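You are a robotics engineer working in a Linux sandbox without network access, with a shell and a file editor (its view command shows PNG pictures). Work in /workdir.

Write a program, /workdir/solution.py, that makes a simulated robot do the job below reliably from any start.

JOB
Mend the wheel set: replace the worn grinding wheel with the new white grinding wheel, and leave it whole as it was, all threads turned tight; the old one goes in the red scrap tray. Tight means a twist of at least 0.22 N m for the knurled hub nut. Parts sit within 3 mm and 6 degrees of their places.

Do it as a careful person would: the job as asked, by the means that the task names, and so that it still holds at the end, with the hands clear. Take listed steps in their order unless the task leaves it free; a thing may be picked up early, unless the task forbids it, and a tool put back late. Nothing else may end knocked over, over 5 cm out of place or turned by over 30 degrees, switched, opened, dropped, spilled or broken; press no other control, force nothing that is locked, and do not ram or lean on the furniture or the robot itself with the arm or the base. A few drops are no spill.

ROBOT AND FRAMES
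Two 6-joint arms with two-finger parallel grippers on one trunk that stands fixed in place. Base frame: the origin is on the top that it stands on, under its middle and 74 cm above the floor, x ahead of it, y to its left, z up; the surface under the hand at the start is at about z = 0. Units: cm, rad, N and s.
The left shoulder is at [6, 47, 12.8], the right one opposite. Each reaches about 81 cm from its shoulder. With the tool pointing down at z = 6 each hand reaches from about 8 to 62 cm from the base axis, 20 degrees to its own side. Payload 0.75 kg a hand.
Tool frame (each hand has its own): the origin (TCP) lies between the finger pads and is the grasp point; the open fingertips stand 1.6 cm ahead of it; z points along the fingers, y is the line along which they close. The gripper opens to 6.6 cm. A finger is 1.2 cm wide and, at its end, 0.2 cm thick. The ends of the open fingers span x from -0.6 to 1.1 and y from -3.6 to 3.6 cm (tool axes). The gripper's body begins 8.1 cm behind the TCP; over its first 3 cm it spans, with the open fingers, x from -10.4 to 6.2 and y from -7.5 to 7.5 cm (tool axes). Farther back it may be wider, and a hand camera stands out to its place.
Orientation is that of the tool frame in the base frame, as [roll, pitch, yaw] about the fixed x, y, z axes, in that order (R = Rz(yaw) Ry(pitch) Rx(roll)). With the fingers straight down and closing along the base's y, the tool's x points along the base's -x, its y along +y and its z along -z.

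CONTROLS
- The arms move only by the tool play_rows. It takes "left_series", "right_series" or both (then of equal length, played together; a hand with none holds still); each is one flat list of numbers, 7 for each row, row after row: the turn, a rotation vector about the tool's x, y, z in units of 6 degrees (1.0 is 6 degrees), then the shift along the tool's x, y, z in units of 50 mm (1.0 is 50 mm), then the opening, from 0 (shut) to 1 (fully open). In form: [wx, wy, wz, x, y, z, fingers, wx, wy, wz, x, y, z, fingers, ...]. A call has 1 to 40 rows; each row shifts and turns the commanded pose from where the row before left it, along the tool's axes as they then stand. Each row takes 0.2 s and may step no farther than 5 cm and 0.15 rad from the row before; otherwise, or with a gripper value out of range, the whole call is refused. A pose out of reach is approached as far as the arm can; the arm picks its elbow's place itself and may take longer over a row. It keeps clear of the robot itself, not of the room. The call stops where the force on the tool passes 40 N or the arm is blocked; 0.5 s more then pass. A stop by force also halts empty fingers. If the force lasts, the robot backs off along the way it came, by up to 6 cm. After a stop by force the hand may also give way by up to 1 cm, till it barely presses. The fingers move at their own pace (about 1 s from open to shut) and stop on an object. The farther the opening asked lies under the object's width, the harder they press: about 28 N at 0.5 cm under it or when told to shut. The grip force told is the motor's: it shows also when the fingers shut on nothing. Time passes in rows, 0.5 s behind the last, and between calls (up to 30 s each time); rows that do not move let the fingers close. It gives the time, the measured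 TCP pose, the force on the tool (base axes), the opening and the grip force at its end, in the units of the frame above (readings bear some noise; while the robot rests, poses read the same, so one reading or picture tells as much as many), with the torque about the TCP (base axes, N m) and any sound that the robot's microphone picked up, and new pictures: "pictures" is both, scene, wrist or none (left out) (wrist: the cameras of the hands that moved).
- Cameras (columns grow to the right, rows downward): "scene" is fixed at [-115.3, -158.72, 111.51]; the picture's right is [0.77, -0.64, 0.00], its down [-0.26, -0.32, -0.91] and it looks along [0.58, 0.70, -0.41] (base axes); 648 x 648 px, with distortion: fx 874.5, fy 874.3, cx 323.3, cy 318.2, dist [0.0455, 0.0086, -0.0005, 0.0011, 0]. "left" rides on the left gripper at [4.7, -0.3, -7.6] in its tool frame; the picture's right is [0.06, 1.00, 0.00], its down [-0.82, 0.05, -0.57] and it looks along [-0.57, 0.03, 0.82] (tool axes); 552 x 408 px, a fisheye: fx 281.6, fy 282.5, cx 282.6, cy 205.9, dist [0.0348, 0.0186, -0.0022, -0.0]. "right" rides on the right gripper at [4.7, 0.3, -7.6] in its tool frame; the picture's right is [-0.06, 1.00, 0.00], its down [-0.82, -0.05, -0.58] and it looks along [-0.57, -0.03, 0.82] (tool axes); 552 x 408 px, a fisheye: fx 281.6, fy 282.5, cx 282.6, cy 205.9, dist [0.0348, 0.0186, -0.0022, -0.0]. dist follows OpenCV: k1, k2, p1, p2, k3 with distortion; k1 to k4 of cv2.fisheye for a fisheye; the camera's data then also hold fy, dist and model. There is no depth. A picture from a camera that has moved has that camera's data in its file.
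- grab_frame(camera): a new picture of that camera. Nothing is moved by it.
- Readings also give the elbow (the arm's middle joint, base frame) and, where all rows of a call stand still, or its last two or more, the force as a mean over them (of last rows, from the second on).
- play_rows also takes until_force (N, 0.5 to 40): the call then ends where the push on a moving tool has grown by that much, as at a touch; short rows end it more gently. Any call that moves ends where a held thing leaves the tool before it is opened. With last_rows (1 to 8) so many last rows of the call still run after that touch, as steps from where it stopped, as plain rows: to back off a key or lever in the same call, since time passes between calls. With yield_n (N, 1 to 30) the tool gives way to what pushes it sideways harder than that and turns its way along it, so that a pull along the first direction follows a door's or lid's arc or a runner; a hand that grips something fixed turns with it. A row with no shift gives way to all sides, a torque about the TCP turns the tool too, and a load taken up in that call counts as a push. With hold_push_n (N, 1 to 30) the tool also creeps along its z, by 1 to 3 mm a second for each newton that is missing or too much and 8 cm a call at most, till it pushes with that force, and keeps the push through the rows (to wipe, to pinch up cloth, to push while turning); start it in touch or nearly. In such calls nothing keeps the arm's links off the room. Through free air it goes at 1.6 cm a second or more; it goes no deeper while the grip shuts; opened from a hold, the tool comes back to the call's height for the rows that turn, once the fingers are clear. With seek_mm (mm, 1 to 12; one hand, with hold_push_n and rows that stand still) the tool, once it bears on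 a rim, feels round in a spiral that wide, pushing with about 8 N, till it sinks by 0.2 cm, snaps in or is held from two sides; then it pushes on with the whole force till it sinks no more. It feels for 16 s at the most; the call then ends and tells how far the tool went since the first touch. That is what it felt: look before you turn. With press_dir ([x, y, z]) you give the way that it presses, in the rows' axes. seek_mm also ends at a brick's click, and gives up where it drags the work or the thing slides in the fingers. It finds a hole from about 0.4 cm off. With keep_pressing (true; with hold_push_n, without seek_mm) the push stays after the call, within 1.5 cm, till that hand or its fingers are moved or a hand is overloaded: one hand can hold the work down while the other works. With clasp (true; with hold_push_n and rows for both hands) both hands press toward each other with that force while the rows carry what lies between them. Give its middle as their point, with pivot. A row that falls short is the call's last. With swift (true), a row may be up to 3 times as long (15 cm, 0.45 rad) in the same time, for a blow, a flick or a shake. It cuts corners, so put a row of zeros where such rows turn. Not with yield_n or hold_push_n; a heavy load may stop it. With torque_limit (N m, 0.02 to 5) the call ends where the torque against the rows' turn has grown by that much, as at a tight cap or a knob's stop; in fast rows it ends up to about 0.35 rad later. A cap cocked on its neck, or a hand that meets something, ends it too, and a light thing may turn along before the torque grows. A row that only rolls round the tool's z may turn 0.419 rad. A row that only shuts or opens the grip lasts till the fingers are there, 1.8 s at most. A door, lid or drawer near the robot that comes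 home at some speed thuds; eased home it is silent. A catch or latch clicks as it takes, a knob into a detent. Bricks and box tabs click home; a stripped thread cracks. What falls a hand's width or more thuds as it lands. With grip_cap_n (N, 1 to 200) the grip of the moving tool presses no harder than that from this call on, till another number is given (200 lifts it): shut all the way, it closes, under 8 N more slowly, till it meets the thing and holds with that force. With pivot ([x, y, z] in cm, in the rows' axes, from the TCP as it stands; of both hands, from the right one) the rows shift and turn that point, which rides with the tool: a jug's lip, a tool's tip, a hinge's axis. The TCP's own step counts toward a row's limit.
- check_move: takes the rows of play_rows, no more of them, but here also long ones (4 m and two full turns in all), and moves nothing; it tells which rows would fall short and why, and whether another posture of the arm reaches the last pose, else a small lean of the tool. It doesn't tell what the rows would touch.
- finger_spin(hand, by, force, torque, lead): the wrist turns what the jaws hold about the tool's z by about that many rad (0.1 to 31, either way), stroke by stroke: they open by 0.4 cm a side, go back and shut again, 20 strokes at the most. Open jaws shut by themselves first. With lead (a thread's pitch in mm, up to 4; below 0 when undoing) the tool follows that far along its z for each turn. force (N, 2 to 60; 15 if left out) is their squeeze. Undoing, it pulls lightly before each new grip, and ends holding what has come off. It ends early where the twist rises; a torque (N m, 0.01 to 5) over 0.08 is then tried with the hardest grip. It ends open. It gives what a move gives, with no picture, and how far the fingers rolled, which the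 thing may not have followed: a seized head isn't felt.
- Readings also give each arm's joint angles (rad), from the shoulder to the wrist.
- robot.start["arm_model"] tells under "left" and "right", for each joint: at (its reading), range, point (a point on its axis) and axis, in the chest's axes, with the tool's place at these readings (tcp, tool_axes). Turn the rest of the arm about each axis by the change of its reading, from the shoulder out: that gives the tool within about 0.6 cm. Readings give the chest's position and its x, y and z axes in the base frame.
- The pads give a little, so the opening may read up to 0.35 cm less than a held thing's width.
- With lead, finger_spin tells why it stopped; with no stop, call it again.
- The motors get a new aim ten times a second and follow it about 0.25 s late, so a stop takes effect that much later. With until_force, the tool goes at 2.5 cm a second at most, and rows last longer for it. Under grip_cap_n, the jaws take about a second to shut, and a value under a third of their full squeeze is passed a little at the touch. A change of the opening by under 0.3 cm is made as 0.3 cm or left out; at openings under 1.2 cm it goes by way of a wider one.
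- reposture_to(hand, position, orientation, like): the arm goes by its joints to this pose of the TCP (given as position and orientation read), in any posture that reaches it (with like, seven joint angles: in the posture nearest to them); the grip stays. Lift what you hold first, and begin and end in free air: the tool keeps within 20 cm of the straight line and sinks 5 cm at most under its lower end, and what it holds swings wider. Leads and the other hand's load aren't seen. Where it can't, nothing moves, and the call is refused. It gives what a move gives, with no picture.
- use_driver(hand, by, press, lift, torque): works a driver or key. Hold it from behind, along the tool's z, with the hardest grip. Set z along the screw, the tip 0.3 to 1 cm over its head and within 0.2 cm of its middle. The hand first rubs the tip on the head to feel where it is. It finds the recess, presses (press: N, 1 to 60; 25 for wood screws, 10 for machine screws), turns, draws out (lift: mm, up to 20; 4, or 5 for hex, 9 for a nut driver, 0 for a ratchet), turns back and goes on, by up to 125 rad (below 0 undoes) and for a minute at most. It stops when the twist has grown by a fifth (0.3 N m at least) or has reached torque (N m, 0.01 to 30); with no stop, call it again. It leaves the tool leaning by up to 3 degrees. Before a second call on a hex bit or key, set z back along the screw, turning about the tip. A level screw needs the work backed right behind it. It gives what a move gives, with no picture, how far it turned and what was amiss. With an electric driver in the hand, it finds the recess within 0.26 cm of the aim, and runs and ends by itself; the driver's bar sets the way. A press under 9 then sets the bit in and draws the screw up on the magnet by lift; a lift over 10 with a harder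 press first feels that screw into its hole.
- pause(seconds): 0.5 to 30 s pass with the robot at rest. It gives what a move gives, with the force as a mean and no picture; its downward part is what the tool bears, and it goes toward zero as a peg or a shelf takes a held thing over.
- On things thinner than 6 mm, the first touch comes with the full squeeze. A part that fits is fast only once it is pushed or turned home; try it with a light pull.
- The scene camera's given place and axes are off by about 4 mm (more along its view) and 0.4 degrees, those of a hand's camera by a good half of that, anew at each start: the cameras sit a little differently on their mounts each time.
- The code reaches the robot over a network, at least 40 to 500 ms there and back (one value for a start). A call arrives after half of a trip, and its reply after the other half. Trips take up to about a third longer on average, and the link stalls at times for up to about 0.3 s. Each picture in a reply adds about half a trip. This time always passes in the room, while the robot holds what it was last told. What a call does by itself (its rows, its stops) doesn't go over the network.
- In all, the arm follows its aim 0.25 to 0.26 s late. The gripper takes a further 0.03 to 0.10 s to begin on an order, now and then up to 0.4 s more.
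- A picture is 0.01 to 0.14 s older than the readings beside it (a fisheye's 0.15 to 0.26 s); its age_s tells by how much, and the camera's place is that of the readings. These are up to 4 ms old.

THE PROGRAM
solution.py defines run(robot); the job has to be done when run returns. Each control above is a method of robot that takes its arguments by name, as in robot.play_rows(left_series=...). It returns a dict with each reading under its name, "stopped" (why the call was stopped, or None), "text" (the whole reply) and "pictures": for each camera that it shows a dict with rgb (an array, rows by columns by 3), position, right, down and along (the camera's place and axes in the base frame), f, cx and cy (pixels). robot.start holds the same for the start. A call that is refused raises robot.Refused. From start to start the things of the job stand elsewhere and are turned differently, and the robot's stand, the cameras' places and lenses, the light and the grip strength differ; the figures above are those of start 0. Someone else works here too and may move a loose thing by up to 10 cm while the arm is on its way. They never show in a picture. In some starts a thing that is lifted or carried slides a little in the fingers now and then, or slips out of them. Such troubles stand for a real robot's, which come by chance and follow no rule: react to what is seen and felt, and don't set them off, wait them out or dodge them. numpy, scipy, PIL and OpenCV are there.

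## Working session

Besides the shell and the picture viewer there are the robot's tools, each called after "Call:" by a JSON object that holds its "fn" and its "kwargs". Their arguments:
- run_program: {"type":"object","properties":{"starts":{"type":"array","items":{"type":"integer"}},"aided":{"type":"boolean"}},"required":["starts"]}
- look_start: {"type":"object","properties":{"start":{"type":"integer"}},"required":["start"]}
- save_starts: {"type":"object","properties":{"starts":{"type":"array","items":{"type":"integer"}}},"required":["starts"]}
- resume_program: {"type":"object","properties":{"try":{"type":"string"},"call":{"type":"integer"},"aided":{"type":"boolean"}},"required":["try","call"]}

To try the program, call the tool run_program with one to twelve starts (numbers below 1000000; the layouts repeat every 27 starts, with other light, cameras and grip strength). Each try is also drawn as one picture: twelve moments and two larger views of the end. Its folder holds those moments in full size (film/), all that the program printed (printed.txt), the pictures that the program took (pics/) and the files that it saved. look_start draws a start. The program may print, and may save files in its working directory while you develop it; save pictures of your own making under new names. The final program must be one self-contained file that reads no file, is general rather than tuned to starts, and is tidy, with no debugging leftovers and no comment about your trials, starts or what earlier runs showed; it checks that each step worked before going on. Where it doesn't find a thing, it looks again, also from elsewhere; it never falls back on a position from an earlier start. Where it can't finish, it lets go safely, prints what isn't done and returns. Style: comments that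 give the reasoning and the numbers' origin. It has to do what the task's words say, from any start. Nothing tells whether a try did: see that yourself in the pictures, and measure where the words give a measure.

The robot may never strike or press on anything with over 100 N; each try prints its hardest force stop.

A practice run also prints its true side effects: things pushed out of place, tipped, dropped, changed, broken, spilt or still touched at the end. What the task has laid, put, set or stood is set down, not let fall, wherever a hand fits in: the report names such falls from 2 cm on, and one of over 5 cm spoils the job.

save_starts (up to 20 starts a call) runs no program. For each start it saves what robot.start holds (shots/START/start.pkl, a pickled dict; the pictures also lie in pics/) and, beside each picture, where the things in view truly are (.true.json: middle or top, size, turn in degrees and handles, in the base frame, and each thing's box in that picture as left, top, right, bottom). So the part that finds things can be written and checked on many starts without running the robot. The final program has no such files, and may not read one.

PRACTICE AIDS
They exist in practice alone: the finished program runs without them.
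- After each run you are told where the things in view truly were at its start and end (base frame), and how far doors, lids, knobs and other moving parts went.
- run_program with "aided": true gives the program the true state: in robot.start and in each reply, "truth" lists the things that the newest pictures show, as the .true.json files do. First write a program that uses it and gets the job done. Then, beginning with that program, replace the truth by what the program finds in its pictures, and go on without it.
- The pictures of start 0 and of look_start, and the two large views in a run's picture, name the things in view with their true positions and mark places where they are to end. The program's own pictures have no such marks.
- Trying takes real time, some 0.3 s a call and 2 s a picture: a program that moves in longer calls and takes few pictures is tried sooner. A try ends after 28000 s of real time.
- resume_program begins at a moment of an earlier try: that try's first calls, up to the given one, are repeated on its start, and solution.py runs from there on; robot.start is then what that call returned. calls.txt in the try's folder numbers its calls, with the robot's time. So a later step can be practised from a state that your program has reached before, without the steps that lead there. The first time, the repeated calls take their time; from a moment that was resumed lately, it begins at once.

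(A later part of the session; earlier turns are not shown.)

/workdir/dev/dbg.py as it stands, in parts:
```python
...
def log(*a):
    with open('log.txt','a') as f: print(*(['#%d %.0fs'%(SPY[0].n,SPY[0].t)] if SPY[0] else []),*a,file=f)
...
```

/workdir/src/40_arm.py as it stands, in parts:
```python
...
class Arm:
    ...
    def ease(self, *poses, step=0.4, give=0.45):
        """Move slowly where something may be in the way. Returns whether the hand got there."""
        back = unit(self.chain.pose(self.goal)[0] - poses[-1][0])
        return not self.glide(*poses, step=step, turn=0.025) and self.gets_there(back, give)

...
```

Call:
{"fn": "run_program", "kwargs": {"starts": [139,140,141,142,143,144,145,146,152,154,156,157], "aided": true}}

```text
start 139: the program ran to its end; ended at 1084 s after 673 calls; force stops 0; side effects: none; picture: runs/044_start139/film.png
truly, at the start (base frame, cm): white grinding wheel middle [6.4, 20.6, 4.1], turned -95.0 degrees; green wheel spacer middle [13.0, 2.5, 9.5], turned -90.0 degrees; pink grinding wheel middle [13.0, 2.5, 11.4], turned -90.0 degrees; steel flange middle [13.0, 2.5, 12.8], turned -90.0 degrees; brass thrust collar middle [13.0, 2.5, 14.4], turned -90.0 degrees; knurled hub nut middle [13.0, 2.5, 16.2], turned -90.0 degrees; worn grinding wheel middle [13.0, 2.5, 7.6], turned -90.0 degrees; scrap top [22.2, -24.9, 0.4], turned -78.0 degrees; wheel rest middle [28.0, 18.5, 2.3], turned -90.0 degrees; leaflet middle [48.9, -5.3, 13.3], turned -83.0 degrees; red scrap tray middle [22.2, -24.9, 1.5], turned -78.0 degrees; wheel rest middle [6.4, 20.6, 2.3], turned -120.0 degrees; wheel rest middle [14.0, 33.5, 2.3], turned -90.0 degrees
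truly, at the end (base frame, cm): white grinding wheel middle [13.0, 2.5, 7.6], turned -113.0 degrees; green wheel spacer middle [13.0, 2.5, 9.5], turned -81.0 degrees; pink grinding wheel middle [13.0, 2.5, 11.4], turned -52.0 degrees; steel flange middle [13.0, 2.5, 12.8], turned -99.0 degrees; brass thrust collar middle [13.0, 2.5, 14.4], turned -171.0 degrees; knurled hub nut middle [13.0, 2.5, 16.2], turned 67.0 degrees; worn grinding wheel middle [21.8, -24.8, 1.1], turned -166.0 degrees; scrap top [22.2, -24.9, 0.4], turned -78.0 degrees; safety goggles middle [53.0, -41.5, 3.7], turned -110.0 degrees; red scrap tray middle [22.2, -24.9, 1.5], turned -78.0 degrees; work gloves middle [53.3, 45.3, 1.3], turned -78.0 degrees; wheel rest middle [28.0, 18.5, 2.3], turned -90.0 degrees
Trying again, since the flange is not in the fingers.
Trying again, since the spacer is not in the fingers.
Trying again, since the spacer is not in the fingers.
Trying again, since the spacer is not in the fingers.
Trying again, since the flange is not in the fingers.
Trying again, since the flange did not come up.
Trying again, since the collar is not in the fingers.
The nut went down by 4.2 turns and took a twist of 0.73 N m.

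start 140: the program ran to its end; ended at 802 s after 486 calls; force stops 0; side effects: none; picture: runs/044_start140/film.png
truly, at the start (base frame, cm): white grinding wheel middle [1.7, 19.8, 4.1], turned -30.0 degrees; green wheel spacer middle [18.0, 7.5, 9.5], turned -90.0 degrees; pink grinding wheel middle [18.0, 7.5, 11.4], turned -90.0 degrees; steel flange middle [18.0, 7.5, 12.8], turned -90.0 degrees; brass thrust collar middle [18.0, 7.5, 14.4], turned -90.0 degrees; knurled hub nut middle [18.0, 7.5, 16.2], turned -90.0 degrees; worn grinding wheel middle [18.0, 7.5, 7.6], turned -90.0 degrees; scrap top [11.6, -17.8, 0.4], turned -79.0 degrees; wheel rest middle [33.0, 23.5, 2.3], turned -90.0 degrees; wheel rest middle [19.0, 38.5, 2.3], turned -90.0 degrees; leaflet middle [51.8, 8.9, 13.3], turned -83.0 degrees; safety goggles middle [58.0, -36.5, 3.7], turned -110.0 degrees; wheel rest middle [1.7, 19.8, 2.3], turned -55.0 degrees
truly, at the end (base frame, cm): white grinding wheel middle [18.0, 7.5, 7.6], turned 26.0 degrees; green wheel spacer middle [18.0, 7.5, 9.5], turned -90.0 degrees; pink grinding wheel middle [18.0, 7.5, 11.4], turned -90.0 degrees; steel flange middle [18.0, 7.5, 12.8], turned 180.0 degrees; brass thrust collar middle [18.0, 7.5, 14.4], turned -109.0 degrees; knurled hub nut middle [18.0, 7.5, 16.2], turned 43.0 degrees; worn grinding wheel middle [10.6, -17.7, 1.1], turned -84.0 degrees; scrap top [11.6, -17.8, 0.4], turned -79.0 degrees; wheel rest middle [19.0, 38.5, 2.3], turned -90.0 degrees; wheel rest middle [33.0, 23.5, 2.3], turned -90.0 degrees; safety goggles middle [58.0, -36.5, 3.7], turned -110.0 degrees; work gloves middle [58.3, 50.3, 1.3], turned -78.0 degrees
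Trying again, since the collar is not in the fingers.
Trying again, since the nut is not in the fingers.
The nut went down by 4.2 turns and took a twist of 0.54 N m.

start 141: the program ran to its end; ended at 874 s after 550 calls; force stops 0; side effects: none; picture: runs/044_start141/film.png
truly, at the start (base frame, cm): white grinding wheel middle [0.8, 21.0, 4.1], turned -90.0 degrees; green wheel spacer middle [18.0, 7.5, 9.5], turned -90.0 degrees; pink grinding wheel middle [18.0, 7.5, 11.4], turned -90.0 degrees; steel flange middle [18.0, 7.5, 12.8], turned -90.0 degrees; brass thrust collar middle [18.0, 7.5, 14.4], turned -90.0 degrees; knurled hub nut middle [18.0, 7.5, 16.2], turned -90.0 degrees; worn grinding wheel middle [18.0, 7.5, 7.6], turned -90.0 degrees; scrap top [19.8, -19.7, 0.4], turned -66.0 degrees; wheel rest middle [33.0, 23.5, 2.3], turned -90.0 degrees; leaflet middle [54.8, 10.8, 13.3], turned -91.0 degrees; wheel rest middle [19.0, 38.5, 2.3], turned -90.0 degrees; safety goggles middle [58.0, -36.5, 3.7], turned -110.0 degrees; wheel rest middle [0.8, 21.0, 2.3], turned -115.0 degrees; red scrap tray middle [19.8, -19.7, 1.5], turned -66.0 degrees
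truly, at the end (base frame, cm): white grinding wheel middle [18.0, 7.6, 7.6], turned -23.0 degrees; green wheel spacer middle [18.0, 7.5, 9.5], turned -90.0 degrees; pink grinding wheel middle [18.0, 7.5, 11.4], turned -90.0 degrees; steel flange middle [18.0, 7.5, 12.8], turned -75.0 degrees; brass thrust collar middle [18.0, 7.5, 14.4], turned -125.0 degrees; knurled hub nut middle [18.0, 7.5, 16.2], turned 43.0 degrees; worn grinding wheel middle [18.0, -20.1, 1.1], turned -151.0 degrees; scrap top [19.7, -19.8, 0.4], turned -66.0 degrees; wheel rest middle [19.0, 38.5, 2.3], turned -90.0 degrees; wheel rest middle [33.0, 23.5, 2.3], turned -90.0 degrees; safety goggles middle [58.0, -36.5, 3.7], turned -110.0 degrees; red scrap tray middle [19.7, -19.8, 1.5], turned -66.0 degrees; work gloves middle [58.3, 50.3, 1.3], turned -78.0 degrees
Trying again, since the collar is not in the fingers.
Trying again, since the flange is not in the fingers.
Trying again, since the spacer is not in the fingers.
Trying again, since the robot will not let its hand go to the white wheel that way.
Trying again, since the spacer is not in the fingers.
The nut went down by 4.1 turns and took a twist of 0.84 N m.

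start 142: the program ran to its end; ended at 882 s after 588 calls; force stops 0; side effects: none; picture: runs/044_start142/film.png
truly, at the start (base frame, cm): white grinding wheel middle [-0.1, 22.8, 4.1], turned -43.0 degrees; pink grinding wheel middle [18.0, 7.5, 11.4], turned -90.0 degrees; steel flange middle [18.0, 7.5, 12.8], turned -90.0 degrees; brass thrust collar middle [18.0, 7.5, 14.4], turned -90.0 degrees; knurled hub nut middle [18.0, 7.5, 16.2], turned -90.0 degrees; worn grinding wheel middle [18.0, 7.5, 7.6], turned -90.0 degrees; scrap top [18.2, -24.3, 0.4], turned -94.0 degrees; wheel rest middle [33.0, 23.5, 2.3], turned -90.0 degrees; wheel rest middle [19.0, 38.5, 2.3], turned -90.0 degrees; leaflet middle [56.6, 12.1, 13.3], turned -94.0 degrees; safety goggles middle [58.0, -36.5, 3.7], turned -110.0 degrees; red scrap tray middle [18.2, -24.3, 1.5], turned -94.0 degrees; wheel rest middle [-0.1, 22.8, 2.3], turned -68.0 degrees
truly, at the end (base frame, cm): white grinding wheel middle [18.0, 7.5, 7.6], turned 24.0 degrees; pink grinding wheel middle [18.0, 7.5, 11.4], turned -90.0 degrees; steel flange middle [18.0, 7.5, 12.8], turned 14.0 degrees; brass thrust collar middle [18.0, 7.5, 14.4], turned -159.0 degrees; knurled hub nut middle [18.0, 7.5, 16.2], turned 54.0 degrees; worn grinding wheel middle [18.5, -26.4, 1.1], turned -85.0 degrees; scrap top [18.2, -24.4, 0.4], turned -94.0 degrees; wheel rest middle [19.0, 38.5, 2.3], turned -90.0 degrees; wheel rest middle [33.0, 23.5, 2.3], turned -90.0 degrees; red scrap tray middle [18.2, -24.4, 1.5], turned -94.0 degrees; safety goggles middle [58.0, -36.5, 3.7], turned -110.0 degrees; work gloves middle [58.3, 50.3, 1.3], turned -78.0 degrees
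Trying again, since the nut is not in the fingers.
Trying again, since the flange is not in the fingers.
Trying again, since the spacer is not in the fingers.
Trying again, since the spacer is not in the fingers.
Trying again, since the nut is not in the fingers.
The nut went down by 4.1 turns and took a twist of 0.70 N m.

start 143: the program ran to its end; ended at 867 s after 561 calls; force stops 0; side effects: none; picture: runs/044_start143/film.png
truly, at the start (base frame, cm): white grinding wheel middle [3.8, 16.4, 4.1], turned -38.0 degrees; green wheel spacer middle [18.0, 7.5, 9.5], turned -90.0 degrees; pink grinding wheel middle [18.0, 7.5, 11.4], turned -90.0 degrees; steel flange middle [18.0, 7.5, 12.8], turned -90.0 degrees; brass thrust collar middle [18.0, 7.5, 14.4], turned -90.0 degrees; knurled hub nut middle [18.0, 7.5, 16.2], turned -90.0 degrees; worn grinding wheel middle [18.0, 7.5, 7.6], turned -90.0 degrees; scrap top [18.3, -18.5, 0.4], turned -112.0 degrees; wheel rest middle [33.0, 23.5, 2.3], turned -90.0 degrees; leaflet middle [51.5, 10.7, 13.3], turned -96.0 degrees; wheel rest middle [19.0, 38.5, 2.3], turned -90.0 degrees; wheel rest middle [3.8, 16.4, 2.3], turned -63.0 degrees; safety goggles middle [58.0, -36.5, 3.7], turned -110.0 degrees; red scrap tray middle [18.3, -18.5, 1.5], turned -112.0 degrees
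truly, at the end (base frame, cm): white grinding wheel middle [18.0, 7.5, 7.6], turned 3.0 degrees; green wheel spacer middle [18.0, 7.5, 9.5], turned -113.0 degrees; pink grinding wheel middle [18.0, 7.5, 11.4], turned -90.0 degrees; steel flange middle [18.0, 7.5, 12.8], turned -91.0 degrees; brass thrust collar middle [18.0, 7.5, 14.4], turned -80.0 degrees; knurled hub nut middle [18.0, 7.5, 16.2], turned 58.0 degrees; worn grinding wheel middle [17.4, -18.0, 1.1], turned -70.0 degrees; scrap top [18.3, -18.4, 0.4], turned -112.0 degrees; wheel rest middle [19.0, 38.5, 2.3], turned -90.0 degrees; wheel rest middle [33.0, 23.5, 2.3], turned -90.0 degrees; safety goggles middle [58.0, -36.5, 3.7], turned -110.0 degrees; red scrap tray middle [18.3, -18.4, 1.5], turned -112.0 degrees; work gloves middle [58.3, 50.3, 1.3], turned -78.0 degrees
Trying again, since the collar is not in the fingers.
Trying again, since the flange is not in the fingers.
Trying again, since the spacer is not in the fingers.
Trying again, since the collar is not in the fingers.
The nut went down by 4.1 turns and took a twist of 0.63 N m.

start 144: the program ran to its end; ended at 962 s after 633 calls; force stops 0; side effects: none; picture: runs/044_start144/film.png
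truly, at the start (base frame, cm): white grinding wheel middle [2.1, 17.8, 4.1], turned -65.0 degrees; pink grinding wheel middle [18.0, 2.5, 11.4], turned -90.0 degrees; steel flange middle [18.0, 2.5, 12.8], turned -90.0 degrees; brass thrust collar middle [18.0, 2.5, 14.4], turned -90.0 degrees; knurled hub nut middle [18.0, 2.5, 16.2], turned -90.0 degrees; worn grinding wheel middle [18.0, 2.5, 7.6], turned -90.0 degrees; scrap top [20.5, -19.2, 0.4], turned -91.0 degrees; wheel rest middle [33.0, 18.5, 2.3], turned -90.0 degrees; red scrap tray middle [20.5, -19.2, 1.5], turned -91.0 degrees; leaflet middle [52.0, -5.5, 13.3], turned -85.0 degrees; wheel rest middle [19.0, 33.5, 2.3], turned -90.0 degrees; wheel rest middle [2.1, 17.8, 2.3], turned -90.0 degrees
truly, at the end (base frame, cm): white grinding wheel middle [18.0, 2.6, 7.6], turned 0.0 degrees; pink grinding wheel middle [18.0, 2.5, 11.4], turned -90.0 degrees; steel flange middle [18.0, 2.5, 12.8], turned 165.0 degrees; brass thrust collar middle [18.0, 2.5, 14.4], turned 137.0 degrees; knurled hub nut middle [18.0, 2.5, 16.2], turned 83.0 degrees; worn grinding wheel middle [20.3, -18.1, 1.1], turned -99.0 degrees; scrap top [20.5, -19.2, 0.4], turned -91.0 degrees; wheel rest middle [19.0, 33.5, 2.3], turned -90.0 degrees; safety goggles middle [58.0, -41.5, 3.7], turned -110.0 degrees; wheel rest middle [33.0, 18.5, 2.3], turned -90.0 degrees; red scrap tray middle [20.5, -19.2, 1.5], turned -91.0 degrees; work gloves middle [58.3, 45.3, 1.3], turned -78.0 degrees
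Trying again, since the nut is not in the fingers.
Trying again, since the collar is not in the fingers.
Trying again, since the flange is not in the fingers.
Trying again, since the spacer is not in the fingers.
Trying again, since the flange is not in the fingers.
Trying again, since the collar is not in the fingers.
Trying again, since the nut is not in the fingers.
The nut went down by 4.2 turns and took a twist of 0.60 N m.

start 145: the program ran to its end; ended at 843 s after 550 calls; force stops 0; side effects: none; picture: runs/044_start145/film.png
truly, at the start (base frame, cm): white grinding wheel middle [0.0, 21.1, 4.1], turned -103.0 degrees; pink grinding wheel middle [13.0, 2.5, 11.4], turned -90.0 degrees; steel flange middle [13.0, 2.5, 12.8], turned -90.0 degrees; brass thrust collar middle [13.0, 2.5, 14.4], turned -90.0 degrees; knurled hub nut middle [13.0, 2.5, 16.2], turned -90.0 degrees; worn grinding wheel middle [13.0, 2.5, 7.6], turned -90.0 degrees; scrap top [15.5, -20.8, 0.4], turned -53.0 degrees; wheel rest middle [28.0, 18.5, 2.3], turned -90.0 degrees; leaflet middle [45.3, 1.1, 13.3], turned -94.0 degrees; safety goggles middle [53.0, -41.5, 3.7], turned -110.0 degrees; wheel rest middle [14.0, 33.5, 2.3], turned -90.0 degrees; wheel rest middle [0.0, 21.1, 2.3], turned -128.0 degrees; red scrap tray middle [15.5, -20.8, 1.5], turned -53.0 degrees
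truly, at the end (base frame, cm): white grinding wheel middle [13.0, 2.5, 7.6], turned -39.0 degrees; pink grinding wheel middle [13.0, 2.5, 11.4], turned -60.0 degrees; steel flange middle [13.0, 2.5, 12.8], turned -107.0 degrees; brass thrust collar middle [13.0, 2.5, 14.4], turned -148.0 degrees; knurled hub nut middle [10.5, -2.7, 13.0], turned -13.0 degrees; worn grinding wheel middle [15.1, -20.9, 1.1], turned -75.0 degrees; scrap top [15.5, -20.8, 0.4], turned -53.0 degrees; wheel rest middle [14.0, 33.5, 2.3], turned -90.0 degrees; safety goggles middle [53.0, -41.5, 3.7], turned -110.0 degrees; work gloves middle [53.3, 45.3, 1.3], turned -78.0 degrees; wheel rest middle [28.0, 18.5, 2.3], turned -90.0 degrees; red scrap tray middle [15.5, -20.8, 1.5], turned -53.0 degrees
Trying again, since the nut is not in the fingers.
Trying again, since the collar is not in the fingers.
Trying again, since the spacer is not in the fingers.
Trying again, since the nut is not in the fingers.
Trying again, since no way was found to carry the nut to its place.
Trying again, since no way was found to carry the nut to its place.
Trying again, since no way was found to carry the nut to its place.
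Trying again, since no way was found to carry the nut to its place.
Trying again, since no way was found to carry the nut to its place.
Trying again, since no way was found to carry the nut to its place.
Trying again, since no way was found to carry the nut to its place.
Trying again, since no way was found to carry the nut to its place.
Trying again, since no way was found to carry the nut to its place.
Trying again, since no way was found to carry the nut to its place.

start 146: the program ran to its end; ended at 1156 s after 682 calls; force stops 0; side effects: none; picture: runs/044_start146/film.png
truly, at the start (base frame, cm): white grinding wheel middle [16.1, 25.7, 4.1], turned -80.0 degrees; pink grinding wheel middle [18.0, 7.5, 11.4], turned -90.0 degrees; steel flange middle [18.0, 7.5, 12.8], turned -90.0 degrees; brass thrust collar middle [18.0, 7.5, 14.4], turned -90.0 degrees; knurled hub nut middle [18.0, 7.5, 16.2], turned -90.0 degrees; worn grinding wheel middle [18.0, 7.5, 7.6], turned -90.0 degrees; scrap top [17.1, -22.8, 0.4], turned -96.0 degrees; wheel rest middle [33.0, 23.5, 2.3], turned -90.0 degrees; wheel rest middle [16.1, 25.7, 2.3], turned -105.0 degrees; wheel rest middle [19.0, 38.5, 2.3], turned -90.0 degrees; leaflet middle [51.4, -0.4, 13.3], turned -84.0 degrees; safety goggles middle [58.0, -36.5, 3.7], turned -110.0 degrees; red scrap tray middle [17.1, -22.8, 1.5], turned -96.0 degrees
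truly, at the end (base frame, cm): white grinding wheel middle [18.0, 7.5, 7.6], turned -100.0 degrees; pink grinding wheel middle [18.0, 7.5, 11.4], turned -126.0 degrees; steel flange middle [18.0, 7.5, 12.8], turned -69.0 degrees; brass thrust collar middle [18.0, 7.5, 14.4], turned -60.0 degrees; knurled hub nut middle [18.0, 7.5, 16.2], turned 55.0 degrees; worn grinding wheel middle [17.1, -22.0, 1.1], turned -98.0 degrees; scrap top [17.1, -22.8, 0.4], turned -96.0 degrees; wheel rest middle [19.0, 38.5, 2.3], turned -90.0 degrees; wheel rest middle [33.0, 23.5, 2.3], turned -90.0 degrees; wheel rest middle [16.1, 25.7, 2.3], turned -105.0 degrees; red scrap tray middle [17.1, -22.8, 1.5], turned -96.0 degrees; safety goggles middle [58.0, -36.5, 3.7], turned -110.0 degrees; work gloves middle [58.3, 50.3, 1.3], turned -78.0 degrees
Trying again, since the collar is not in the fingers.
Trying again, since the flange is not in the fingers.
Trying again, since the flange did not come up.
Trying again, since the flange is not where it was.
Trying again, since the flange is not where it was.
Trying again, since the flange did not come up.
Trying again, since the collar is not in the fingers.
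Trying again, since the nut is not in the fingers.
The nut went down by 4.1 turns and took a twist of 0.52 N m.

start 152: the program ran to its end; ended at 1230 s after 673 calls; force stops 0; side effects: none; picture: runs/044_start152/film.png
truly, at the start (base frame, cm): white grinding wheel middle [27.4, -10.2, 4.1], turned 138.0 degrees; green wheel spacer middle [12.0, 2.5, 9.5], turned 90.0 degrees; pink grinding wheel middle [12.0, 2.5, 11.4], turned 90.0 degrees; steel flange middle [12.0, 2.5, 12.8], turned 90.0 degrees; brass thrust collar middle [12.0, 2.5, 14.4], turned 90.0 degrees; knurled hub nut middle [12.0, 2.5, 16.2], turned 90.0 degrees; worn grinding wheel middle [12.0, 2.5, 7.6], turned 90.0 degrees; scrap top [22.4, 22.4, 0.4], turned 99.0 degrees; red scrap tray middle [22.4, 22.4, 1.5], turned 99.0 degrees; wheel rest middle [11.0, -28.5, 2.3], turned 90.0 degrees; wheel rest middle [27.4, -10.2, 2.3], turned 113.0 degrees
truly, at the end (base frame, cm): white grinding wheel middle [12.0, 2.5, 7.6], turned 175.0 degrees; green wheel spacer middle [12.0, 2.5, 9.5], turned 163.0 degrees; pink grinding wheel middle [12.0, 2.5, 11.4], turned -2.0 degrees; steel flange middle [12.0, 2.5, 12.8], turned 82.0 degrees; brass thrust collar middle [12.0, 2.5, 14.4], turned -96.0 degrees; knurled hub nut middle [12.0, 2.5, 16.2], turned -133.0 degrees; worn grinding wheel middle [21.1, 22.5, 1.1], turned 142.0 degrees; scrap top [22.4, 22.4, 0.4], turned 99.0 degrees; wheel rest middle [11.0, -28.5, 2.3], turned 90.0 degrees; red scrap tray middle [22.4, 22.4, 1.5], turned 99.0 degrees
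Trying again, since the collar is not in the fingers.
Trying again, since the flange is not in the fingers.
Trying again, since the spacer is not in the fingers.
Trying again, since the spacer is not in the fingers.
Trying again, since the collar is not in the fingers.
Trying again, since the nut is not in the fingers.
The nut went down by 4.2 turns and took a twist of 0.51 N m.

start 154: the program ran to its end; ended at 952 s after 609 calls; force stops 0; side effects: none; picture: runs/044_start154/film.png
truly, at the start (base frame, cm): white grinding wheel middle [15.7, -15.6, 4.1], turned 99.0 degrees; green wheel spacer middle [12.0, 2.5, 9.5], turned 90.0 degrees; pink grinding wheel middle [12.0, 2.5, 11.4], turned 90.0 degrees; steel flange middle [12.0, 2.5, 12.8], turned 90.0 degrees; brass thrust collar middle [12.0, 2.5, 14.4], turned 90.0 degrees; knurled hub nut middle [12.0, 2.5, 16.2], turned 90.0 degrees; worn grinding wheel middle [12.0, 2.5, 7.6], turned 90.0 degrees; scrap top [8.4, 23.1, 0.4], turned 103.0 degrees; red scrap tray middle [8.4, 23.1, 1.5], turned 103.0 degrees; wheel rest middle [11.0, -28.5, 2.3], turned 90.0 degrees
truly, at the end (base frame, cm): white grinding wheel middle [12.0, 2.5, 7.6], turned 100.0 degrees; green wheel spacer middle [12.0, 2.5, 9.5], turned 105.0 degrees; pink grinding wheel middle [12.0, 2.5, 11.4], turned 106.0 degrees; steel flange middle [12.0, 2.5, 12.8], turned 105.0 degrees; brass thrust collar middle [12.0, 2.5, 14.4], turned -26.0 degrees; knurled hub nut middle [12.0, 2.5, 16.2], turned -49.0 degrees; worn grinding wheel middle [7.2, 22.7, 1.1], turned 85.0 degrees; scrap top [8.4, 23.1, 0.4], turned 103.0 degrees; wheel rest middle [11.0, -28.5, 2.3], turned 90.0 degrees; red scrap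 tray middle [8.4, 23.1, 1.5], turned 103.0 degrees
Trying again, since the nut is not in the fingers.
Trying again, since the collar is not in the fingers.
Trying again, since the spacer is not in the fingers.
Trying again, since the nut is not in the fingers.
The nut went down by 4.2 turns and took a twist of 0.67 N m.

start 156: the program ran to its end; ended at 926 s after 576 calls; force stops 1, the hardest at 50 N; side effects: none; picture: runs/044_start156/film.png
truly, at the start (base frame, cm): white grinding wheel middle [20.5, -8.9, 4.1], turned 135.0 degrees; green wheel spacer middle [12.0, 2.5, 9.5], turned 90.0 degrees; pink grinding wheel middle [12.0, 2.5, 11.4], turned 90.0 degrees; steel flange middle [12.0, 2.5, 12.8], turned 90.0 degrees; brass thrust collar middle [12.0, 2.5, 14.4], turned 90.0 degrees; knurled hub nut middle [12.0, 2.5, 16.2], turned 90.0 degrees; worn grinding wheel middle [12.0, 2.5, 7.6], turned 90.0 degrees; scrap top [19.8, 26.2, 0.4], turned 104.0 degrees; red scrap tray middle [19.8, 26.2, 1.5], turned 104.0 degrees; wheel rest middle [11.0, -28.5, 2.3], turned 90.0 degrees
truly, at the end (base frame, cm): white grinding wheel middle [12.0, 2.5, 7.6], turned 93.0 degrees; green wheel spacer middle [12.0, 2.5, 9.5], turned 65.0 degrees; pink grinding wheel middle [12.0, 2.5, 11.4], turned 91.0 degrees; steel flange middle [12.0, 2.5, 12.8], turned 113.0 degrees; brass thrust collar middle [12.0, 2.5, 14.4], turned 60.0 degrees; knurled hub nut middle [12.0, 2.5, 16.2], turned -122.0 degrees; worn grinding wheel middle [19.8, 26.3, 1.1], turned 150.0 degrees; scrap top [19.8, 26.2, 0.4], turned 104.0 degrees; red scrap tray middle [19.8, 26.2, 1.5], turned 104.0 degrees; wheel rest middle [11.0, -28.5, 2.3],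 turned 90.0 degrees
Trying again, since the flange is not in the fingers.
Trying again, since the spacer is not in the fingers.
Trying again, since the spacer is not in the fingers.
Trying again, since the collar is not in the fingers.
The nut went down by 4.1 turns and took a twist of 0.55 N m.

start 157: the program ran to its end; ended at 1316 s after 719 calls; force stops 3, the hardest at 50 N; side effects: none; picture: runs/044_start157/film.png
truly, at the start (base frame, cm): white grinding wheel middle [27.1, -7.1, 4.1], turned 120.0 degrees; green wheel spacer middle [12.0, 2.5, 9.5], turned 90.0 degrees; pink grinding wheel middle [12.0, 2.5, 11.4], turned 90.0 degrees; steel flange middle [12.0, 2.5, 12.8], turned 90.0 degrees; brass thrust collar middle [12.0, 2.5, 14.4], turned 90.0 degrees; knurled hub nut middle [12.0, 2.5, 16.2], turned 90.0 degrees; worn grinding wheel middle [12.0, 2.5, 7.6], turned 90.0 degrees; scrap top [11.2, 23.1, 0.4], turned 83.0 degrees; red scrap tray middle [11.2, 23.1, 1.5], turned 83.0 degrees; wheel rest middle [11.0, -28.5, 2.3], turned 90.0 degrees
truly, at the end (base frame, cm): white grinding wheel middle [12.0, 2.5, 7.6], turned 155.0 degrees; green wheel spacer middle [12.0, 2.5, 9.5], turned 0.0 degrees; pink grinding wheel middle [12.0, 2.5, 11.4], turned 106.0 degrees; steel flange middle [12.0, 2.5, 12.8], turned 20.0 degrees; brass thrust collar middle [12.0, 2.5, 14.4], turned 42.0 degrees; knurled hub nut middle [20.0, 15.2, 4.0], turned -94.0 degrees; worn grinding wheel middle [9.9, 24.0, 1.1], turned 68.0 degrees; scrap top [10.8, 24.1, 0.4], turned 84.0 degrees; wheel rest middle [11.0, -28.5, 2.3], turned 90.0 degrees; red scrap tray middle [10.8, 24.1, 1.5], turned 84.0 degrees
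Trying again, since the left hand met something.
Trying again, since the nut is not in the fingers.
Trying again, since the spacer is not in the fingers.
Trying again, since the flange is not in the fingers.
Trying again, since no way was found to move the flange.
Trying again, since the flange is not in the fingers.
Trying again, since the flange did not come up.
Trying again, since the collar is not in the fingers.
Trying again, since no way was found to move the nut.
Trying again, since no way was found to move the nut.
Trying again, since the nut is not in the fingers.
Trying again, since the nut does not go down to its seat.
Trying again, since the nut is not in the fingers.
```

```bash
cd /workdir; grep -c DROP runs/044*/log.txt | tr '\n' ' '; echo; awk '/saved s13/{f=1} f' runs/044_start145/log.txt | grep -v "search\|check_move" | cut -c1-200 | head -50
```

```text
runs/044_start139/log.txt:5 runs/044_start140/log.txt:2 runs/044_start141/log.txt:5 runs/044_start142/log.txt:5 runs/044_start143/log.txt:4 runs/044_start144/log.txt:7 runs/044_start145/log.txt:4 runs/044_start146/log.txt:5 runs/044_start152/log.txt:6 runs/044_start154/log.txt:4 runs/044_start156/log.txt:5 runs/044_start157/log.txt:6 
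#463 727s saved s13
#463 727s PICK nut right bearing 150 roll 0 clear 1.5 [1.15 0.72 0.96 0.04 1.46 1.65]
#468 732s   refind True nut [26.9   2.65  0.  ] err [-0.   -0.04  0.  ] tilt 0.0/0 true [27.3, 2.9, 1.0]
#471 736s   ease right True z 2.73 lag [0.07 0.02 0.07] gap 6.61 
#472 737s   ease right True z 1.98 lag [0.06 0.03 0.08] gap 6.61 
#474 738s       TRUTH knurled hub nut [27.3  2.9  1.2] -> [27.3  2.9  1.6] 1
#474 740s   ease right True z 2.54 lag [-0.   -0.04 -0.51] gap 4.94 true [14.3  0.4  1.6] tilt 1
#475 740s       TRUTH knurled hub nut [27.3  2.9  1.6] -> [27.2  2.8  3.9] 1
#475 741s   ease right True z 4.88 lag [-0.03 -0.09 -0.46] gap 4.94 true [14.2  0.3  3.9] tilt 1
#476 744s   ease right True z 7.88 lag [ 0.02 -0.01 -0.52] gap 4.94 true [14.3  0.4  7. ] tilt 1
#480 747s   grip [ 0.02 -0.03  1.89] [ -0.   -0.  -57.3] nut [12.6   2.28 17.71] err [ 0.   -0.01  0.01] tilt 0.5/0 true [13.0, 2.5, 18.7] slack [ 0.05 -0.   -0.03]
#480 747s LOWER nut [12.6   2.3  15.75] bearing 150 clear 2.1 [1.42 0.52 0.91 0.04 1.7  1.92]
#481 749s DROP nut hand before call [-0.01  0.03 19.22]
#486 758s   wriggle 0.3 True z 18.21 lag [0.2  0.   0.36] gap 0.0 true [ 0.   0.  16.8] tilt 0
#489 761s PRINT Trying again, since the nut is not in the fingers.
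#490 761s LOCATE nut [12.8   2.31 16.31] err [ 0.3  -0.09 -1.19] tilt 0.4/0 true [12.9, 2.6, 18.5]
#497 770s   on rim True nut [ 6.62 -6.49 14.44] err [-19.97  41.62 -15.56] tilt 90.0/2 true [27.7, -47.2, 30.0]
#497 770s LOCATED nut [ 6.62 -6.49 14.44] err [-19.97  41.62 -15.56] tilt 90.0/2 true [27.7, -47.2, 30.0] pink wheel
#497 770s TIP nut [ 6.62 -6.49 14.44] err [-19.97  41.62 -15.56] tilt 90.0/2 true [27.7, -47.2, 30.0]
#501 779s   ease right True z 22.93 lag [-0.02 -0.04 -0.08] gap 0.0 
#502 780s   ease right True z 21.75 lag [ 0.03  0.04 -0.07] gap 0.0 
#503 781s   ease right True z 20.59 lag [ 0.   -0.01 -0.03] gap 0.0 
#504 782s   ease right True z 19.52 lag [0.04 0.07 0.1 ] gap 0.0 
#505 784s   ease right True z 18.03 lag [ 0.01 -0.04 -0.19] gap 0.0 
#506 785s   ease right True z 17.12 lag [ 0.04 -0.02  0.11] gap 0.0 
#507 786s   ease right True z 15.81 lag [ 0.05  0.03 -0.  ] gap 0.0 
#508 787s   ease right True z 16.18 lag [ 0.03  0.05 -0.23] gap 0.0 
#509 789s   ease right True z 16.87 lag [ 0.04 -0.06 -0.15] gap 0.0 
#510 790s   ease right True z 17.46 lag [-0.03 -0.04 -0.15] gap 0.0 
#511 792s   ease right True z 18.05 lag [-0.09 -0.05 -0.17] gap 0.0 
#512 793s   ease right True z 18.61 lag [-0.1  -0.04 -0.2 ] gap 0.0 
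#513 794s   ease right True z 19.14 lag [-0.09 -0.05 -0.27] gap 0.0 
#516 797s TIPPED nut [ 6.62 -6.49 14.44] err [-2.77 -2.88  1.44] tilt 90.0/0 true [10.5, -2.7, 13.0]
#517 797s LOCATE nut [ 6.62 -6.49 14.44] err [-2.77 -2.88  1.44] tilt 90.0/0 true [10.5, -2.7, 13.0]
#524 805s   on rim False nut [10.08 -2.96 12.  ] err [-0.02 -0.06 -0.  ] tilt 0.0/0 true [10.5, -2.7, 13.0]
#524 805s LOCATED nut [10.08 -2.96 12.  ] err [-0.02 -0.06 -0.  ] tilt 0.0/0 true [10.5, -2.7, 13.0] pink wheel
#524 805s PICK nut left bearing 60 roll 0 clear 2.5 [ 1.5   0.54  0.86 -0.02  1.7  -0.61]
#528 811s   refind True nut [10.07 -2.93 12.  ] err [-0.03 -0.03  0.  ] tilt 0.0/0 true [10.5, -2.7, 13.0]
#532 815s   ease left True z 14.45 lag [-0.08  0.14 -0.22] gap 6.57 
#533 816s   ease left True z 13.64 lag [-0.08  0.17 -0.26] gap 6.57 
#537 821s   ease left True z 15.21 lag [-0.02  0.06  0.16] gap 4.9 true [-2.6 -5.1 14.1] tilt 0
#538 823s   ease left True z 17.35 lag [0.01 0.01 0.01] gap 4.9 true [-2.6 -5.2 16.2] tilt 0
#539 825s   ease left True z 20.34 lag [-0.    0.06 -0.06] gap 4.9 true [-2.6 -5.2 19.2] tilt 0
#539 825s PRINT Trying again, since no way was found to carry the nut to its place.
#539 825s PRINT Trying again, since no way was found to carry the nut to its place.
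#539 825s PRINT Trying again, since no way was found to carry the nut to its place.
#539 825s PRINT Trying again, since no way was found to carry the nut to its place.
#539 825s PRINT Trying again, since no way was found to carry the nut to its place.
#539 825s PRINT Trying again, since no way was found to carry the nut to its place.
#539 825s PRINT Trying again, since no way was found to carry the nut to its place.
```

```bash
cd /workdir && grep -v "search\|check_move\|  roll\|ease.*True\|wriggle 0.3 True" runs/044_start157/log.txt | cut -c1-210 > /tmp/l157; grep -n -B8 -A3 "met something" /tmp/l157; echo ...; awk '/saved s13/{f=1} f' /tmp/l157 | head -70
```

```text
4-#57 108s saved s02
5-#57 108s PICK nut left bearing 30 roll 0 clear 2.1 [ 1.44  0.31  1.24 -0.01  1.59 -1.19]
6-#110 241s   grip [-0.09 -0.05  1.59] [ -0.    0.  -57.3] nut [-5.93 14.59  6.66] err [-0.21 -0.1   0.06] tilt 0.6/0 true [-6.1, 14.6, 7.6] slack [-0.07  0.02 -0.04]
7-#110 241s LOWER nut [-5.63 14.58  0.  ] bearing 30 clear 2.5 [ 1.93  0.07  1.99 -0.01  1.08 -0.7 ]
8-#110 241s DROP nut hand before call [-18.2   11.99   8.25]
9-#111 241s       TRUTH knurled hub nut [-6.1 14.6  7.7] -> [-6.6 15.5  1. ] 0
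10-#112 244s       TRUTH knurled hub nut [-6.6 15.5  1. ] -> [-6.5 14.6  1. ] 0
11-#112 245s    play_rows stopped in row 2 (left hand): the force on the tool passed its limit at 42 N (the readings are from after the stop); the commanded pose is now the measured one ['stops so far: 1, the hard
12:#112 245s PRINT Trying again, since the left hand met something.
13-#114 248s    play_rows  ['stops so far: 1, the hardest at 42 N']
14-#115 250s    play_rows  ['stops so far: 1, the hardest at 42 N']
15-#115 250s PRINT Trying again, since the nut is not in the fingers.
...
#583 1094s saved s13
#583 1094s PRINT Trying again, since no way was found to move the nut.
#584 1094s LOCATE nut [-5.67 14.64  0.  ] err [-0.14 -0.03  0.  ] tilt 0.0/0 true [-5.9, 14.6, 1.0]
#585 1098s    reposture_to  ['stops so far: 2, the hardest at 42 N']
#586 1099s    play_rows  ['stops so far: 2, the hardest at 42 N']
#588 1103s    reposture_to  ['stops so far: 2, the hardest at 42 N']
#589 1105s    reposture_to  ['stops so far: 2, the hardest at 42 N']
#590 1106s    play_rows  ['stops so far: 2, the hardest at 42 N']
#591 1106s   on rim False nut [-5.22 14.46  0.4 ] err [ 0.31 -0.22  0.4 ] tilt 0.0/0 true [-5.9, 14.6, 1.0]
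#591 1106s LOCATED nut [-5.22 14.46  0.4 ] err [ 0.31 -0.22  0.4 ] tilt 0.0/0 true [-5.9, 14.6, 1.0] tray
#591 1106s PRINT Trying again, since no way was found to move the nut.
#592 1106s LOCATE nut [-5.22 14.46  0.4 ] err [ 0.31 -0.22  0.4 ] tilt 0.0/0 true [-5.9, 14.6, 1.0]
#593 1111s    reposture_to  ['stops so far: 2, the hardest at 42 N']
#594 1112s    play_rows  ['stops so far: 2, the hardest at 42 N']
#596 1115s    reposture_to  ['stops so far: 2, the hardest at 42 N']
#597 1117s    reposture_to  ['stops so far: 2, the hardest at 42 N']
#598 1119s    play_rows  ['stops so far: 2, the hardest at 42 N']
#599 1119s   on rim False nut [-5.17 14.45  0.4 ] err [ 0.36 -0.23  0.4 ] tilt 0.0/0 true [-5.9, 14.6, 1.0]
#599 1119s LOCATED nut [-5.17 14.45  0.4 ] err [ 0.36 -0.23  0.4 ] tilt 0.0/0 true [-5.9, 14.6, 1.0] tray
#599 1119s PICK nut left bearing 15 roll -26 clear 0.3 [ 1.67 -0.03  2.17  0.53  0.91 -1.55]
#600 1125s    reposture_to  ['stops so far: 2, the hardest at 42 N']
#601 1126s    play_rows  ['stops so far: 2, the hardest at 42 N']
#602 1127s    play_rows  ['stops so far: 2, the hardest at 42 N']
#603 1127s   refind True nut [-5.31 14.79  0.4 ] err [0.22 0.11 0.4 ] tilt 0.0/0 true [-5.9, 14.6, 1.0]
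#605 1130s    play_rows  ['stops so far: 2, the hardest at 42 N']
#606 1132s    play_rows  ['stops so far: 2, the hardest at 42 N']
#607 1134s    play_rows  ['stops so far: 2, the hardest at 42 N']
#608 1135s    play_rows  ['stops so far: 2, the hardest at 42 N']
#609 1136s    play_rows  ['stops so far: 2, the hardest at 42 N']
#610 1138s    play_rows  ['stops so far: 2, the hardest at 42 N']
#611 1138s       TRUTH knurled hub nut [-5.9 14.6  1. ] -> [-5.9 14.8  1.9] 0
#611 1139s    play_rows  ['stops so far: 2, the hardest at 42 N']
#612 1139s       TRUTH knurled hub nut [-5.9 14.8  1.9] -> [-5.8 14.8  4.2] 0
#612 1141s    play_rows  ['stops so far: 2, the hardest at 42 N']
#612 1141s DROP nut hand before call [-17.26  12.37   5.56]
#613 1141s       TRUTH knurled hub nut [-5.8 14.8  4.2] -> [-5.8 14.8  1. ] 0
#613 1144s    play_rows  ['stops so far: 2, the hardest at 42 N']
#614 1146s    play_rows  ['stops so far: 2, the hardest at 42 N']
#615 1147s    play_rows  ['stops so far: 2, the hardest at 42 N']
#616 1148s    play_rows  ['stops so far: 2, the hardest at 42 N']
#616 1148s PRINT Trying again, since the nut is not in the fingers.
#617 1148s LOCATE nut [-5.23 14.76  7.03] err [ 0.2  -0.11  7.03] tilt 0.4/0 true [-5.8, 14.8, 1.0]
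#618 1150s    reposture_to  ['stops so far: 2, the hardest at 42 N']
#619 1152s    reposture_to  ['stops so far: 2, the hardest at 42 N']
#620 1153s    play_rows  ['stops so far: 2, the hardest at 42 N']
#622 1156s    reposture_to  ['stops so far: 2, the hardest at 42 N']
#623 1159s    reposture_to  ['stops so far: 2, the hardest at 42 N']
#624 1160s    play_rows  ['stops so far: 2, the hardest at 42 N']
#625 1160s   on rim False nut [-5.13 14.59  0.4 ] err [ 0.3  -0.29  0.4 ] tilt 0.0/0 true [-5.8, 14.8, 1.0]
#625 1160s LOCATED nut [-5.13 14.59  0.4 ] err [ 0.3  -0.29  0.4 ] tilt 0.0/0 true [-5.8, 14.8, 1.0] tray
#625 1160s PICK nut left bearing 180 roll 26 clear 0.3 [1.65 0.04 2.09 0.51 1.04 1.36]
#626 1167s    reposture_to  ['stops so far: 2, the hardest at 42 N']
#627 1169s    reposture_to  ['stops so far: 2, the hardest at 42 N']
#628 1171s    reposture_to  ['stops so far: 2, the hardest at 42 N']
#629 1172s    play_rows  ['stops so far: 2, the hardest at 42 N']
#630 1173s    play_rows  ['stops so far: 2, the hardest at 42 N']
#631 1173s   refind True nut [-5.49 14.72  0.4 ] err [-0.06 -0.16  0.4 ] tilt 0.0/0 true [-5.8, 14.8, 1.0]
#633 1176s    play_rows  ['stops so far: 2, the hardest at 42 N']
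#634 1178s    play_rows  ['stops so far: 2, the hardest at 42 N']
#635 1179s    play_rows  ['stops so far: 2, the hardest at 42 N']
#636 1181s    play_rows  ['stops so far: 2, the hardest at 42 N']
#637 1181s       TRUTH knurled hub nut [-5.8 14.8  1. ] -> [-5.6 14.8  2. ] 1
#637 1182s    play_rows  ['stops so far: 2, the hardest at 42 N']
#638 1182s       TRUTH knurled hub nut [-5.6 14.8  2. ] -> [-5.6 14.8  4.3] 0
#638 1185s    play_rows  ['stops so far: 2, the hardest at 42 N']
#639 1187s    play_rows  ['stops so far: 2, the hardest at 42 N']
#641 1192s    play_rows  ['stops so far: 2, the hardest at 42 N']
#642 1193s    play_rows  ['stops so far: 2, the hardest at 42 N']
#643 1193s   grip [-0.61  0.02  2.01] [ 24.92   0.   -51.59] nut [20.51 14.74  6.33] err [-0.06  0.16  0.23] tilt 0.1/0 true [20.2, 14.5, 7.1] slack [ 0.02  0.01 -0.01]
#643 1193s LOWER nut [20.37 14.58  0.  ] bearing 180 clear 2.5 [0.96 0.26 1.79 0.36 1.37 0.82]
```

```bash
cd /workdir && cat > dev/brief.sh <<'E'
#!/bin/sh
# usage: brief.sh run [from-tag] [lines]
grep -v "search\|check_move\|  roll\|ease.*True\|wriggle 0.3 True\|  \['stops so far" /workdir/runs/$1/log.txt | awk -v t="saved ${2:-s02}" 'index($0,t){f=1} f' | sed 's/the readings are from after.*//; s/slack.*//; s/  */ /g; s/ \[[-0-9. ]*\]$//' | cut -c1-170 | head -${3:-60}
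E
sh dev/brief.sh 044_start157 s13 100 | tail -32; sh dev/brief.sh 044_start157 s11 40; grep -A25 "#539 825s PRINT" runs/044_start145/log.txt | grep -v PRINT | cut -c1-150 | head
```

```text
#684 1257s LOCATED nut [20.16 14.56 -0. ] err [-0.21 -0.71 -3. ] tilt 0.0/0 true [20.0, 15.2, 4.0] None
#684 1257s PICK nut left bearing 210 roll 0 clear 1.2
#689 1266s refind True nut [21.98 16.8 -0. ] err [ 1.61 1.53 -3. ] tilt 0.0/0 true [20.0, 15.2, 4.0]
#689 1266s PICK nut left bearing 210 roll 0 clear 2.0
#693 1271s refind True nut [17.15 14.32 -0. ] err [-3.22 -0.96 -3. ] tilt 0.0/0 true [20.0, 15.2, 4.0]
#693 1271s PICK nut left bearing 180 roll 46 clear 1.2
#699 1283s refind True nut [20.24 20.03 -0. ] err [-0.13 4.76 -3. ] tilt 0.0/0 true [20.0, 15.2, 4.0]
#699 1283s PICK nut left bearing 345 roll 0 clear 2.0
#705 1292s refind True nut [19.8 13.99 -0. ] err [-0.57 -1.29 -3. ] tilt 0.0/0 true [20.0, 15.2, 4.0]
#705 1292s PICK nut left bearing 210 roll 0 clear 0.5
#710 1301s refind True nut [20.61 20.24 -0. ] err [ 0.24 4.96 -3. ] tilt 0.0/0 true [20.0, 15.2, 4.0]
#710 1301s PICK nut left bearing 180 roll 0 clear 2.0
#714 1306s refind True nut [20.82 13.77 0. ] err [ 0.45 -1.51 -3. ] tilt 0.0/0 true [20.0, 15.2, 4.0]
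#714 1306s PICK nut left bearing 270 roll 0 clear 1.1
#718 1312s refind True nut [20.7 17.62 0. ] err [ 0.33 2.35 -3. ] tilt 0.0/0 true [20.0, 15.2, 4.0]
#718 1312s STOPPED the nut could not be brought to its place Traceback (most recent call last):
 File "solution.py", line 2155, in run
 try: stage()
 ~~~~~^^
 File "solution.py", line 1994, in work
 self.bring(self.rest if name == "rest" else self.room.named(name)[0], where)
 ~~~~~~~~~~^^^^^^^^^^^^^^^^^^^^^^^^^^^^^^^^^^^^^^^^^^^^^^^^^^^^^^^^^^^^^^^^^^
 File "solution.py", line 2169, in bring
 return b(s,p,w)
 File "solution.py", line 2096, in g
 r=f(s,*a,**k)
 File "solution.py", line 1981, in bring
 raise Trouble(f"the {part.name} could not be brought to its place")
<run_path>.Trouble: the nut could not be brought to its place

#718 1312s WITHDRAW [('nut', 'hub')]
#719 1316s END [('nut', 'hub')] cpu 108.077713183 wall 987.089319229126
#391 759s saved s11
#391 759s PICK flange left bearing 15 roll 0 clear 2.0
#396 768s refind True flange [-5.57 24.53 -0. ] err [-0.14 -0.15 -0. ] tilt 0.0/0 true [-5.8, 24.6, 0.8]
#402 776s TRUTH steel flange [-5.8 24.6 0.8] -> [-5.8 24.6 1.9] 0
#403 777s TRUTH steel flange [-5.8 24.6 1.9] -> [-5.7 24.7 4.3] 0
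#405 782s DROP flange hand before call
#406 782s TRUTH steel flange [-5.7 24.6 7.4] -> [ 3.9 17.7 2.1] 159
#407 788s PRINT Trying again, since the flange is not in the fingers.
#408 788s LOCATE flange [12.55 2.68 18.4 ] err [ 8.28 -15.1 17.1 ] tilt 0.1/159 true [3.9, 17.7, 2.1]
#415 798s on rim False flange [12.18 2.62 16.65] err [ 7.91 -15.15 15.35] tilt 0.0/159 true [3.9, 17.7, 2.1]
#421 811s on rim False flange [12.17 2.62 16.65] err [ 7.9 -15.16 15.35] tilt 0.0/159 true [3.9, 17.7, 2.1]
#428 828s on rim False flange [10.75 2.62 14.6 ] err [ 6.48 -15.16 13.3 ] tilt 0.0/159 true [3.9, 17.7, 2.1]
#434 844s on rim False flange [14.92 21.37 0.4 ] err [10.65 3.59 -0.9 ] tilt 0.0/159 true [3.9, 17.7, 2.1]
#434 844s LOCATED flange [14.92 21.37 0.4 ] err [10.65 3.59 -0.9 ] tilt 0.0/159 true [3.9, 17.7, 2.1] tray
#434 844s PRINT Trying again, since no way was found to move the flange.
#435 844s LOCATE flange [14.92 21.37 0.4 ] err [10.65 3.59 -0.9 ] tilt 0.0/159 true [3.9, 17.7, 2.1]
#443 865s on rim False flange [ 7.45 17.01 1.7 ] err [ 3.18 -0.77 0.4 ] tilt 0.0/159 true [3.9, 17.7, 2.1]
#443 865s LOCATED flange [ 7.45 17.01 1.7 ] err [ 3.18 -0.77 0.4 ] tilt 0.0/159 true [3.9, 17.7, 2.1] worn wheel
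#443 865s PICK flange left bearing 75 roll 0 clear 1.8
#448 875s refind True flange [ 3.9 17.82 1.7 ] err [-0.37 0.05 0.4 ] tilt 0.0/159 true [3.9, 17.7, 2.1]
#448 875s PICK flange left bearing 75 roll 0 clear 2.5
#452 880s refind True flange [ 4.44 18.19 1.7 ] err [0.17 0.41 0.4 ] tilt 0.0/159 true [3.9, 17.7, 2.1]
#458 888s TRUTH steel flange [ 3.9 17.7 2.1] -> [ 4.1 17.6 3.2] 159
#464 899s grip [-0.07 0.15 1.89] [ -7.35 -7.05 -56.38] flange [12.46 2.53 18.15] err [0.45 0.24 0.24] tilt 10.3/159 true [11.5, 2.2, 18.7] 
#464 899s LOWER flange [12.37 2.58 12. ] bearing 45 clear 2.5
#471 913s PRINT Trying again, since the flange is not in the fingers.
#472 913s LOCATE flange [12.19 2.51 15.9 ] err [5.53 3.94 3.9 ] tilt 0.6/0 true [6.3, -1.5, 12.8]
#479 923s on rim False flange [11.73 2.57 16.65] err [5.06 4. 4.65] tilt 0.0/0 true [6.3, -1.5, 12.8]
#479 923s LOCATED flange [11.73 2.57 16.65] err [5.06 4. 4.65] tilt 0.0/0 true [6.3, -1.5, 12.8] hub
#479 923s PICK flange right bearing 255 roll 0 clear 2.5
#488 938s PRINT Trying again, since the flange did not come up.
#489 938s LOCATE flange [11.73 2.57 16.65] err [5.06 4. 4.65] tilt 0.0/0 true [6.3, -1.5, 12.8]
#496 948s on rim False flange [ 6.77 -1.41 12. ] err [ 0.1 0.01 -0. ] tilt 0.0/0 true [6.3, -1.5, 12.8]
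#496 948s LOCATED flange [ 6.77 -1.41 12. ] err [ 0.1 0.01 -0. ] tilt 0.0/0 true [6.3, -1.5, 12.8] pink wheel
#496 948s PICK flange right bearing 195 roll 0 clear 2.1
#501 958s refind True flange [ 6.63 -1.5 12. ] err [-0.04 -0.08 -0. ] tilt 0.0/0 true [6.3, -1.5, 12.8]
#516 979s grip [-0.23 0.01 1.96] [ 0. 0. -57.3] flange [12.66 2.7 17.76] err [ 0.09 -0.07 -0.14] tilt 0.4/0 true [12.2, 2.7, 18.7] 
#516 979s LOWER flange [12.37 2.58 12. ] bearing 180 clear 2.5
#529 1005s refind True flange [12.35 2.56 12. ] err [-0.02 -0.01 0. ] tilt 0.0/0 true [12.0, 2.5, 12.8]
#529 1005s saved s12
#539 825s STOPPED the nut could not be brought to its place Traceback (most recent call last):
  File "solution.py", line 2155, in run
    try: stage()
         ~~~~~^^
  File "solution.py", line 1994, in work
    self.bring(self.rest if name == "rest" else self.room.named(name)[0], where)
    ~~~~~~~~~~^^^^^^^^^^^^^^^^^^^^^^^^^^^^^^^^^^^^^^^^^^^^^^^^^^^^^^^^^^^^^^^^^^
  File "solution.py", line 2169, in bring
    return b(s,p,w)
  File "solution.py", line 2096, in g
```

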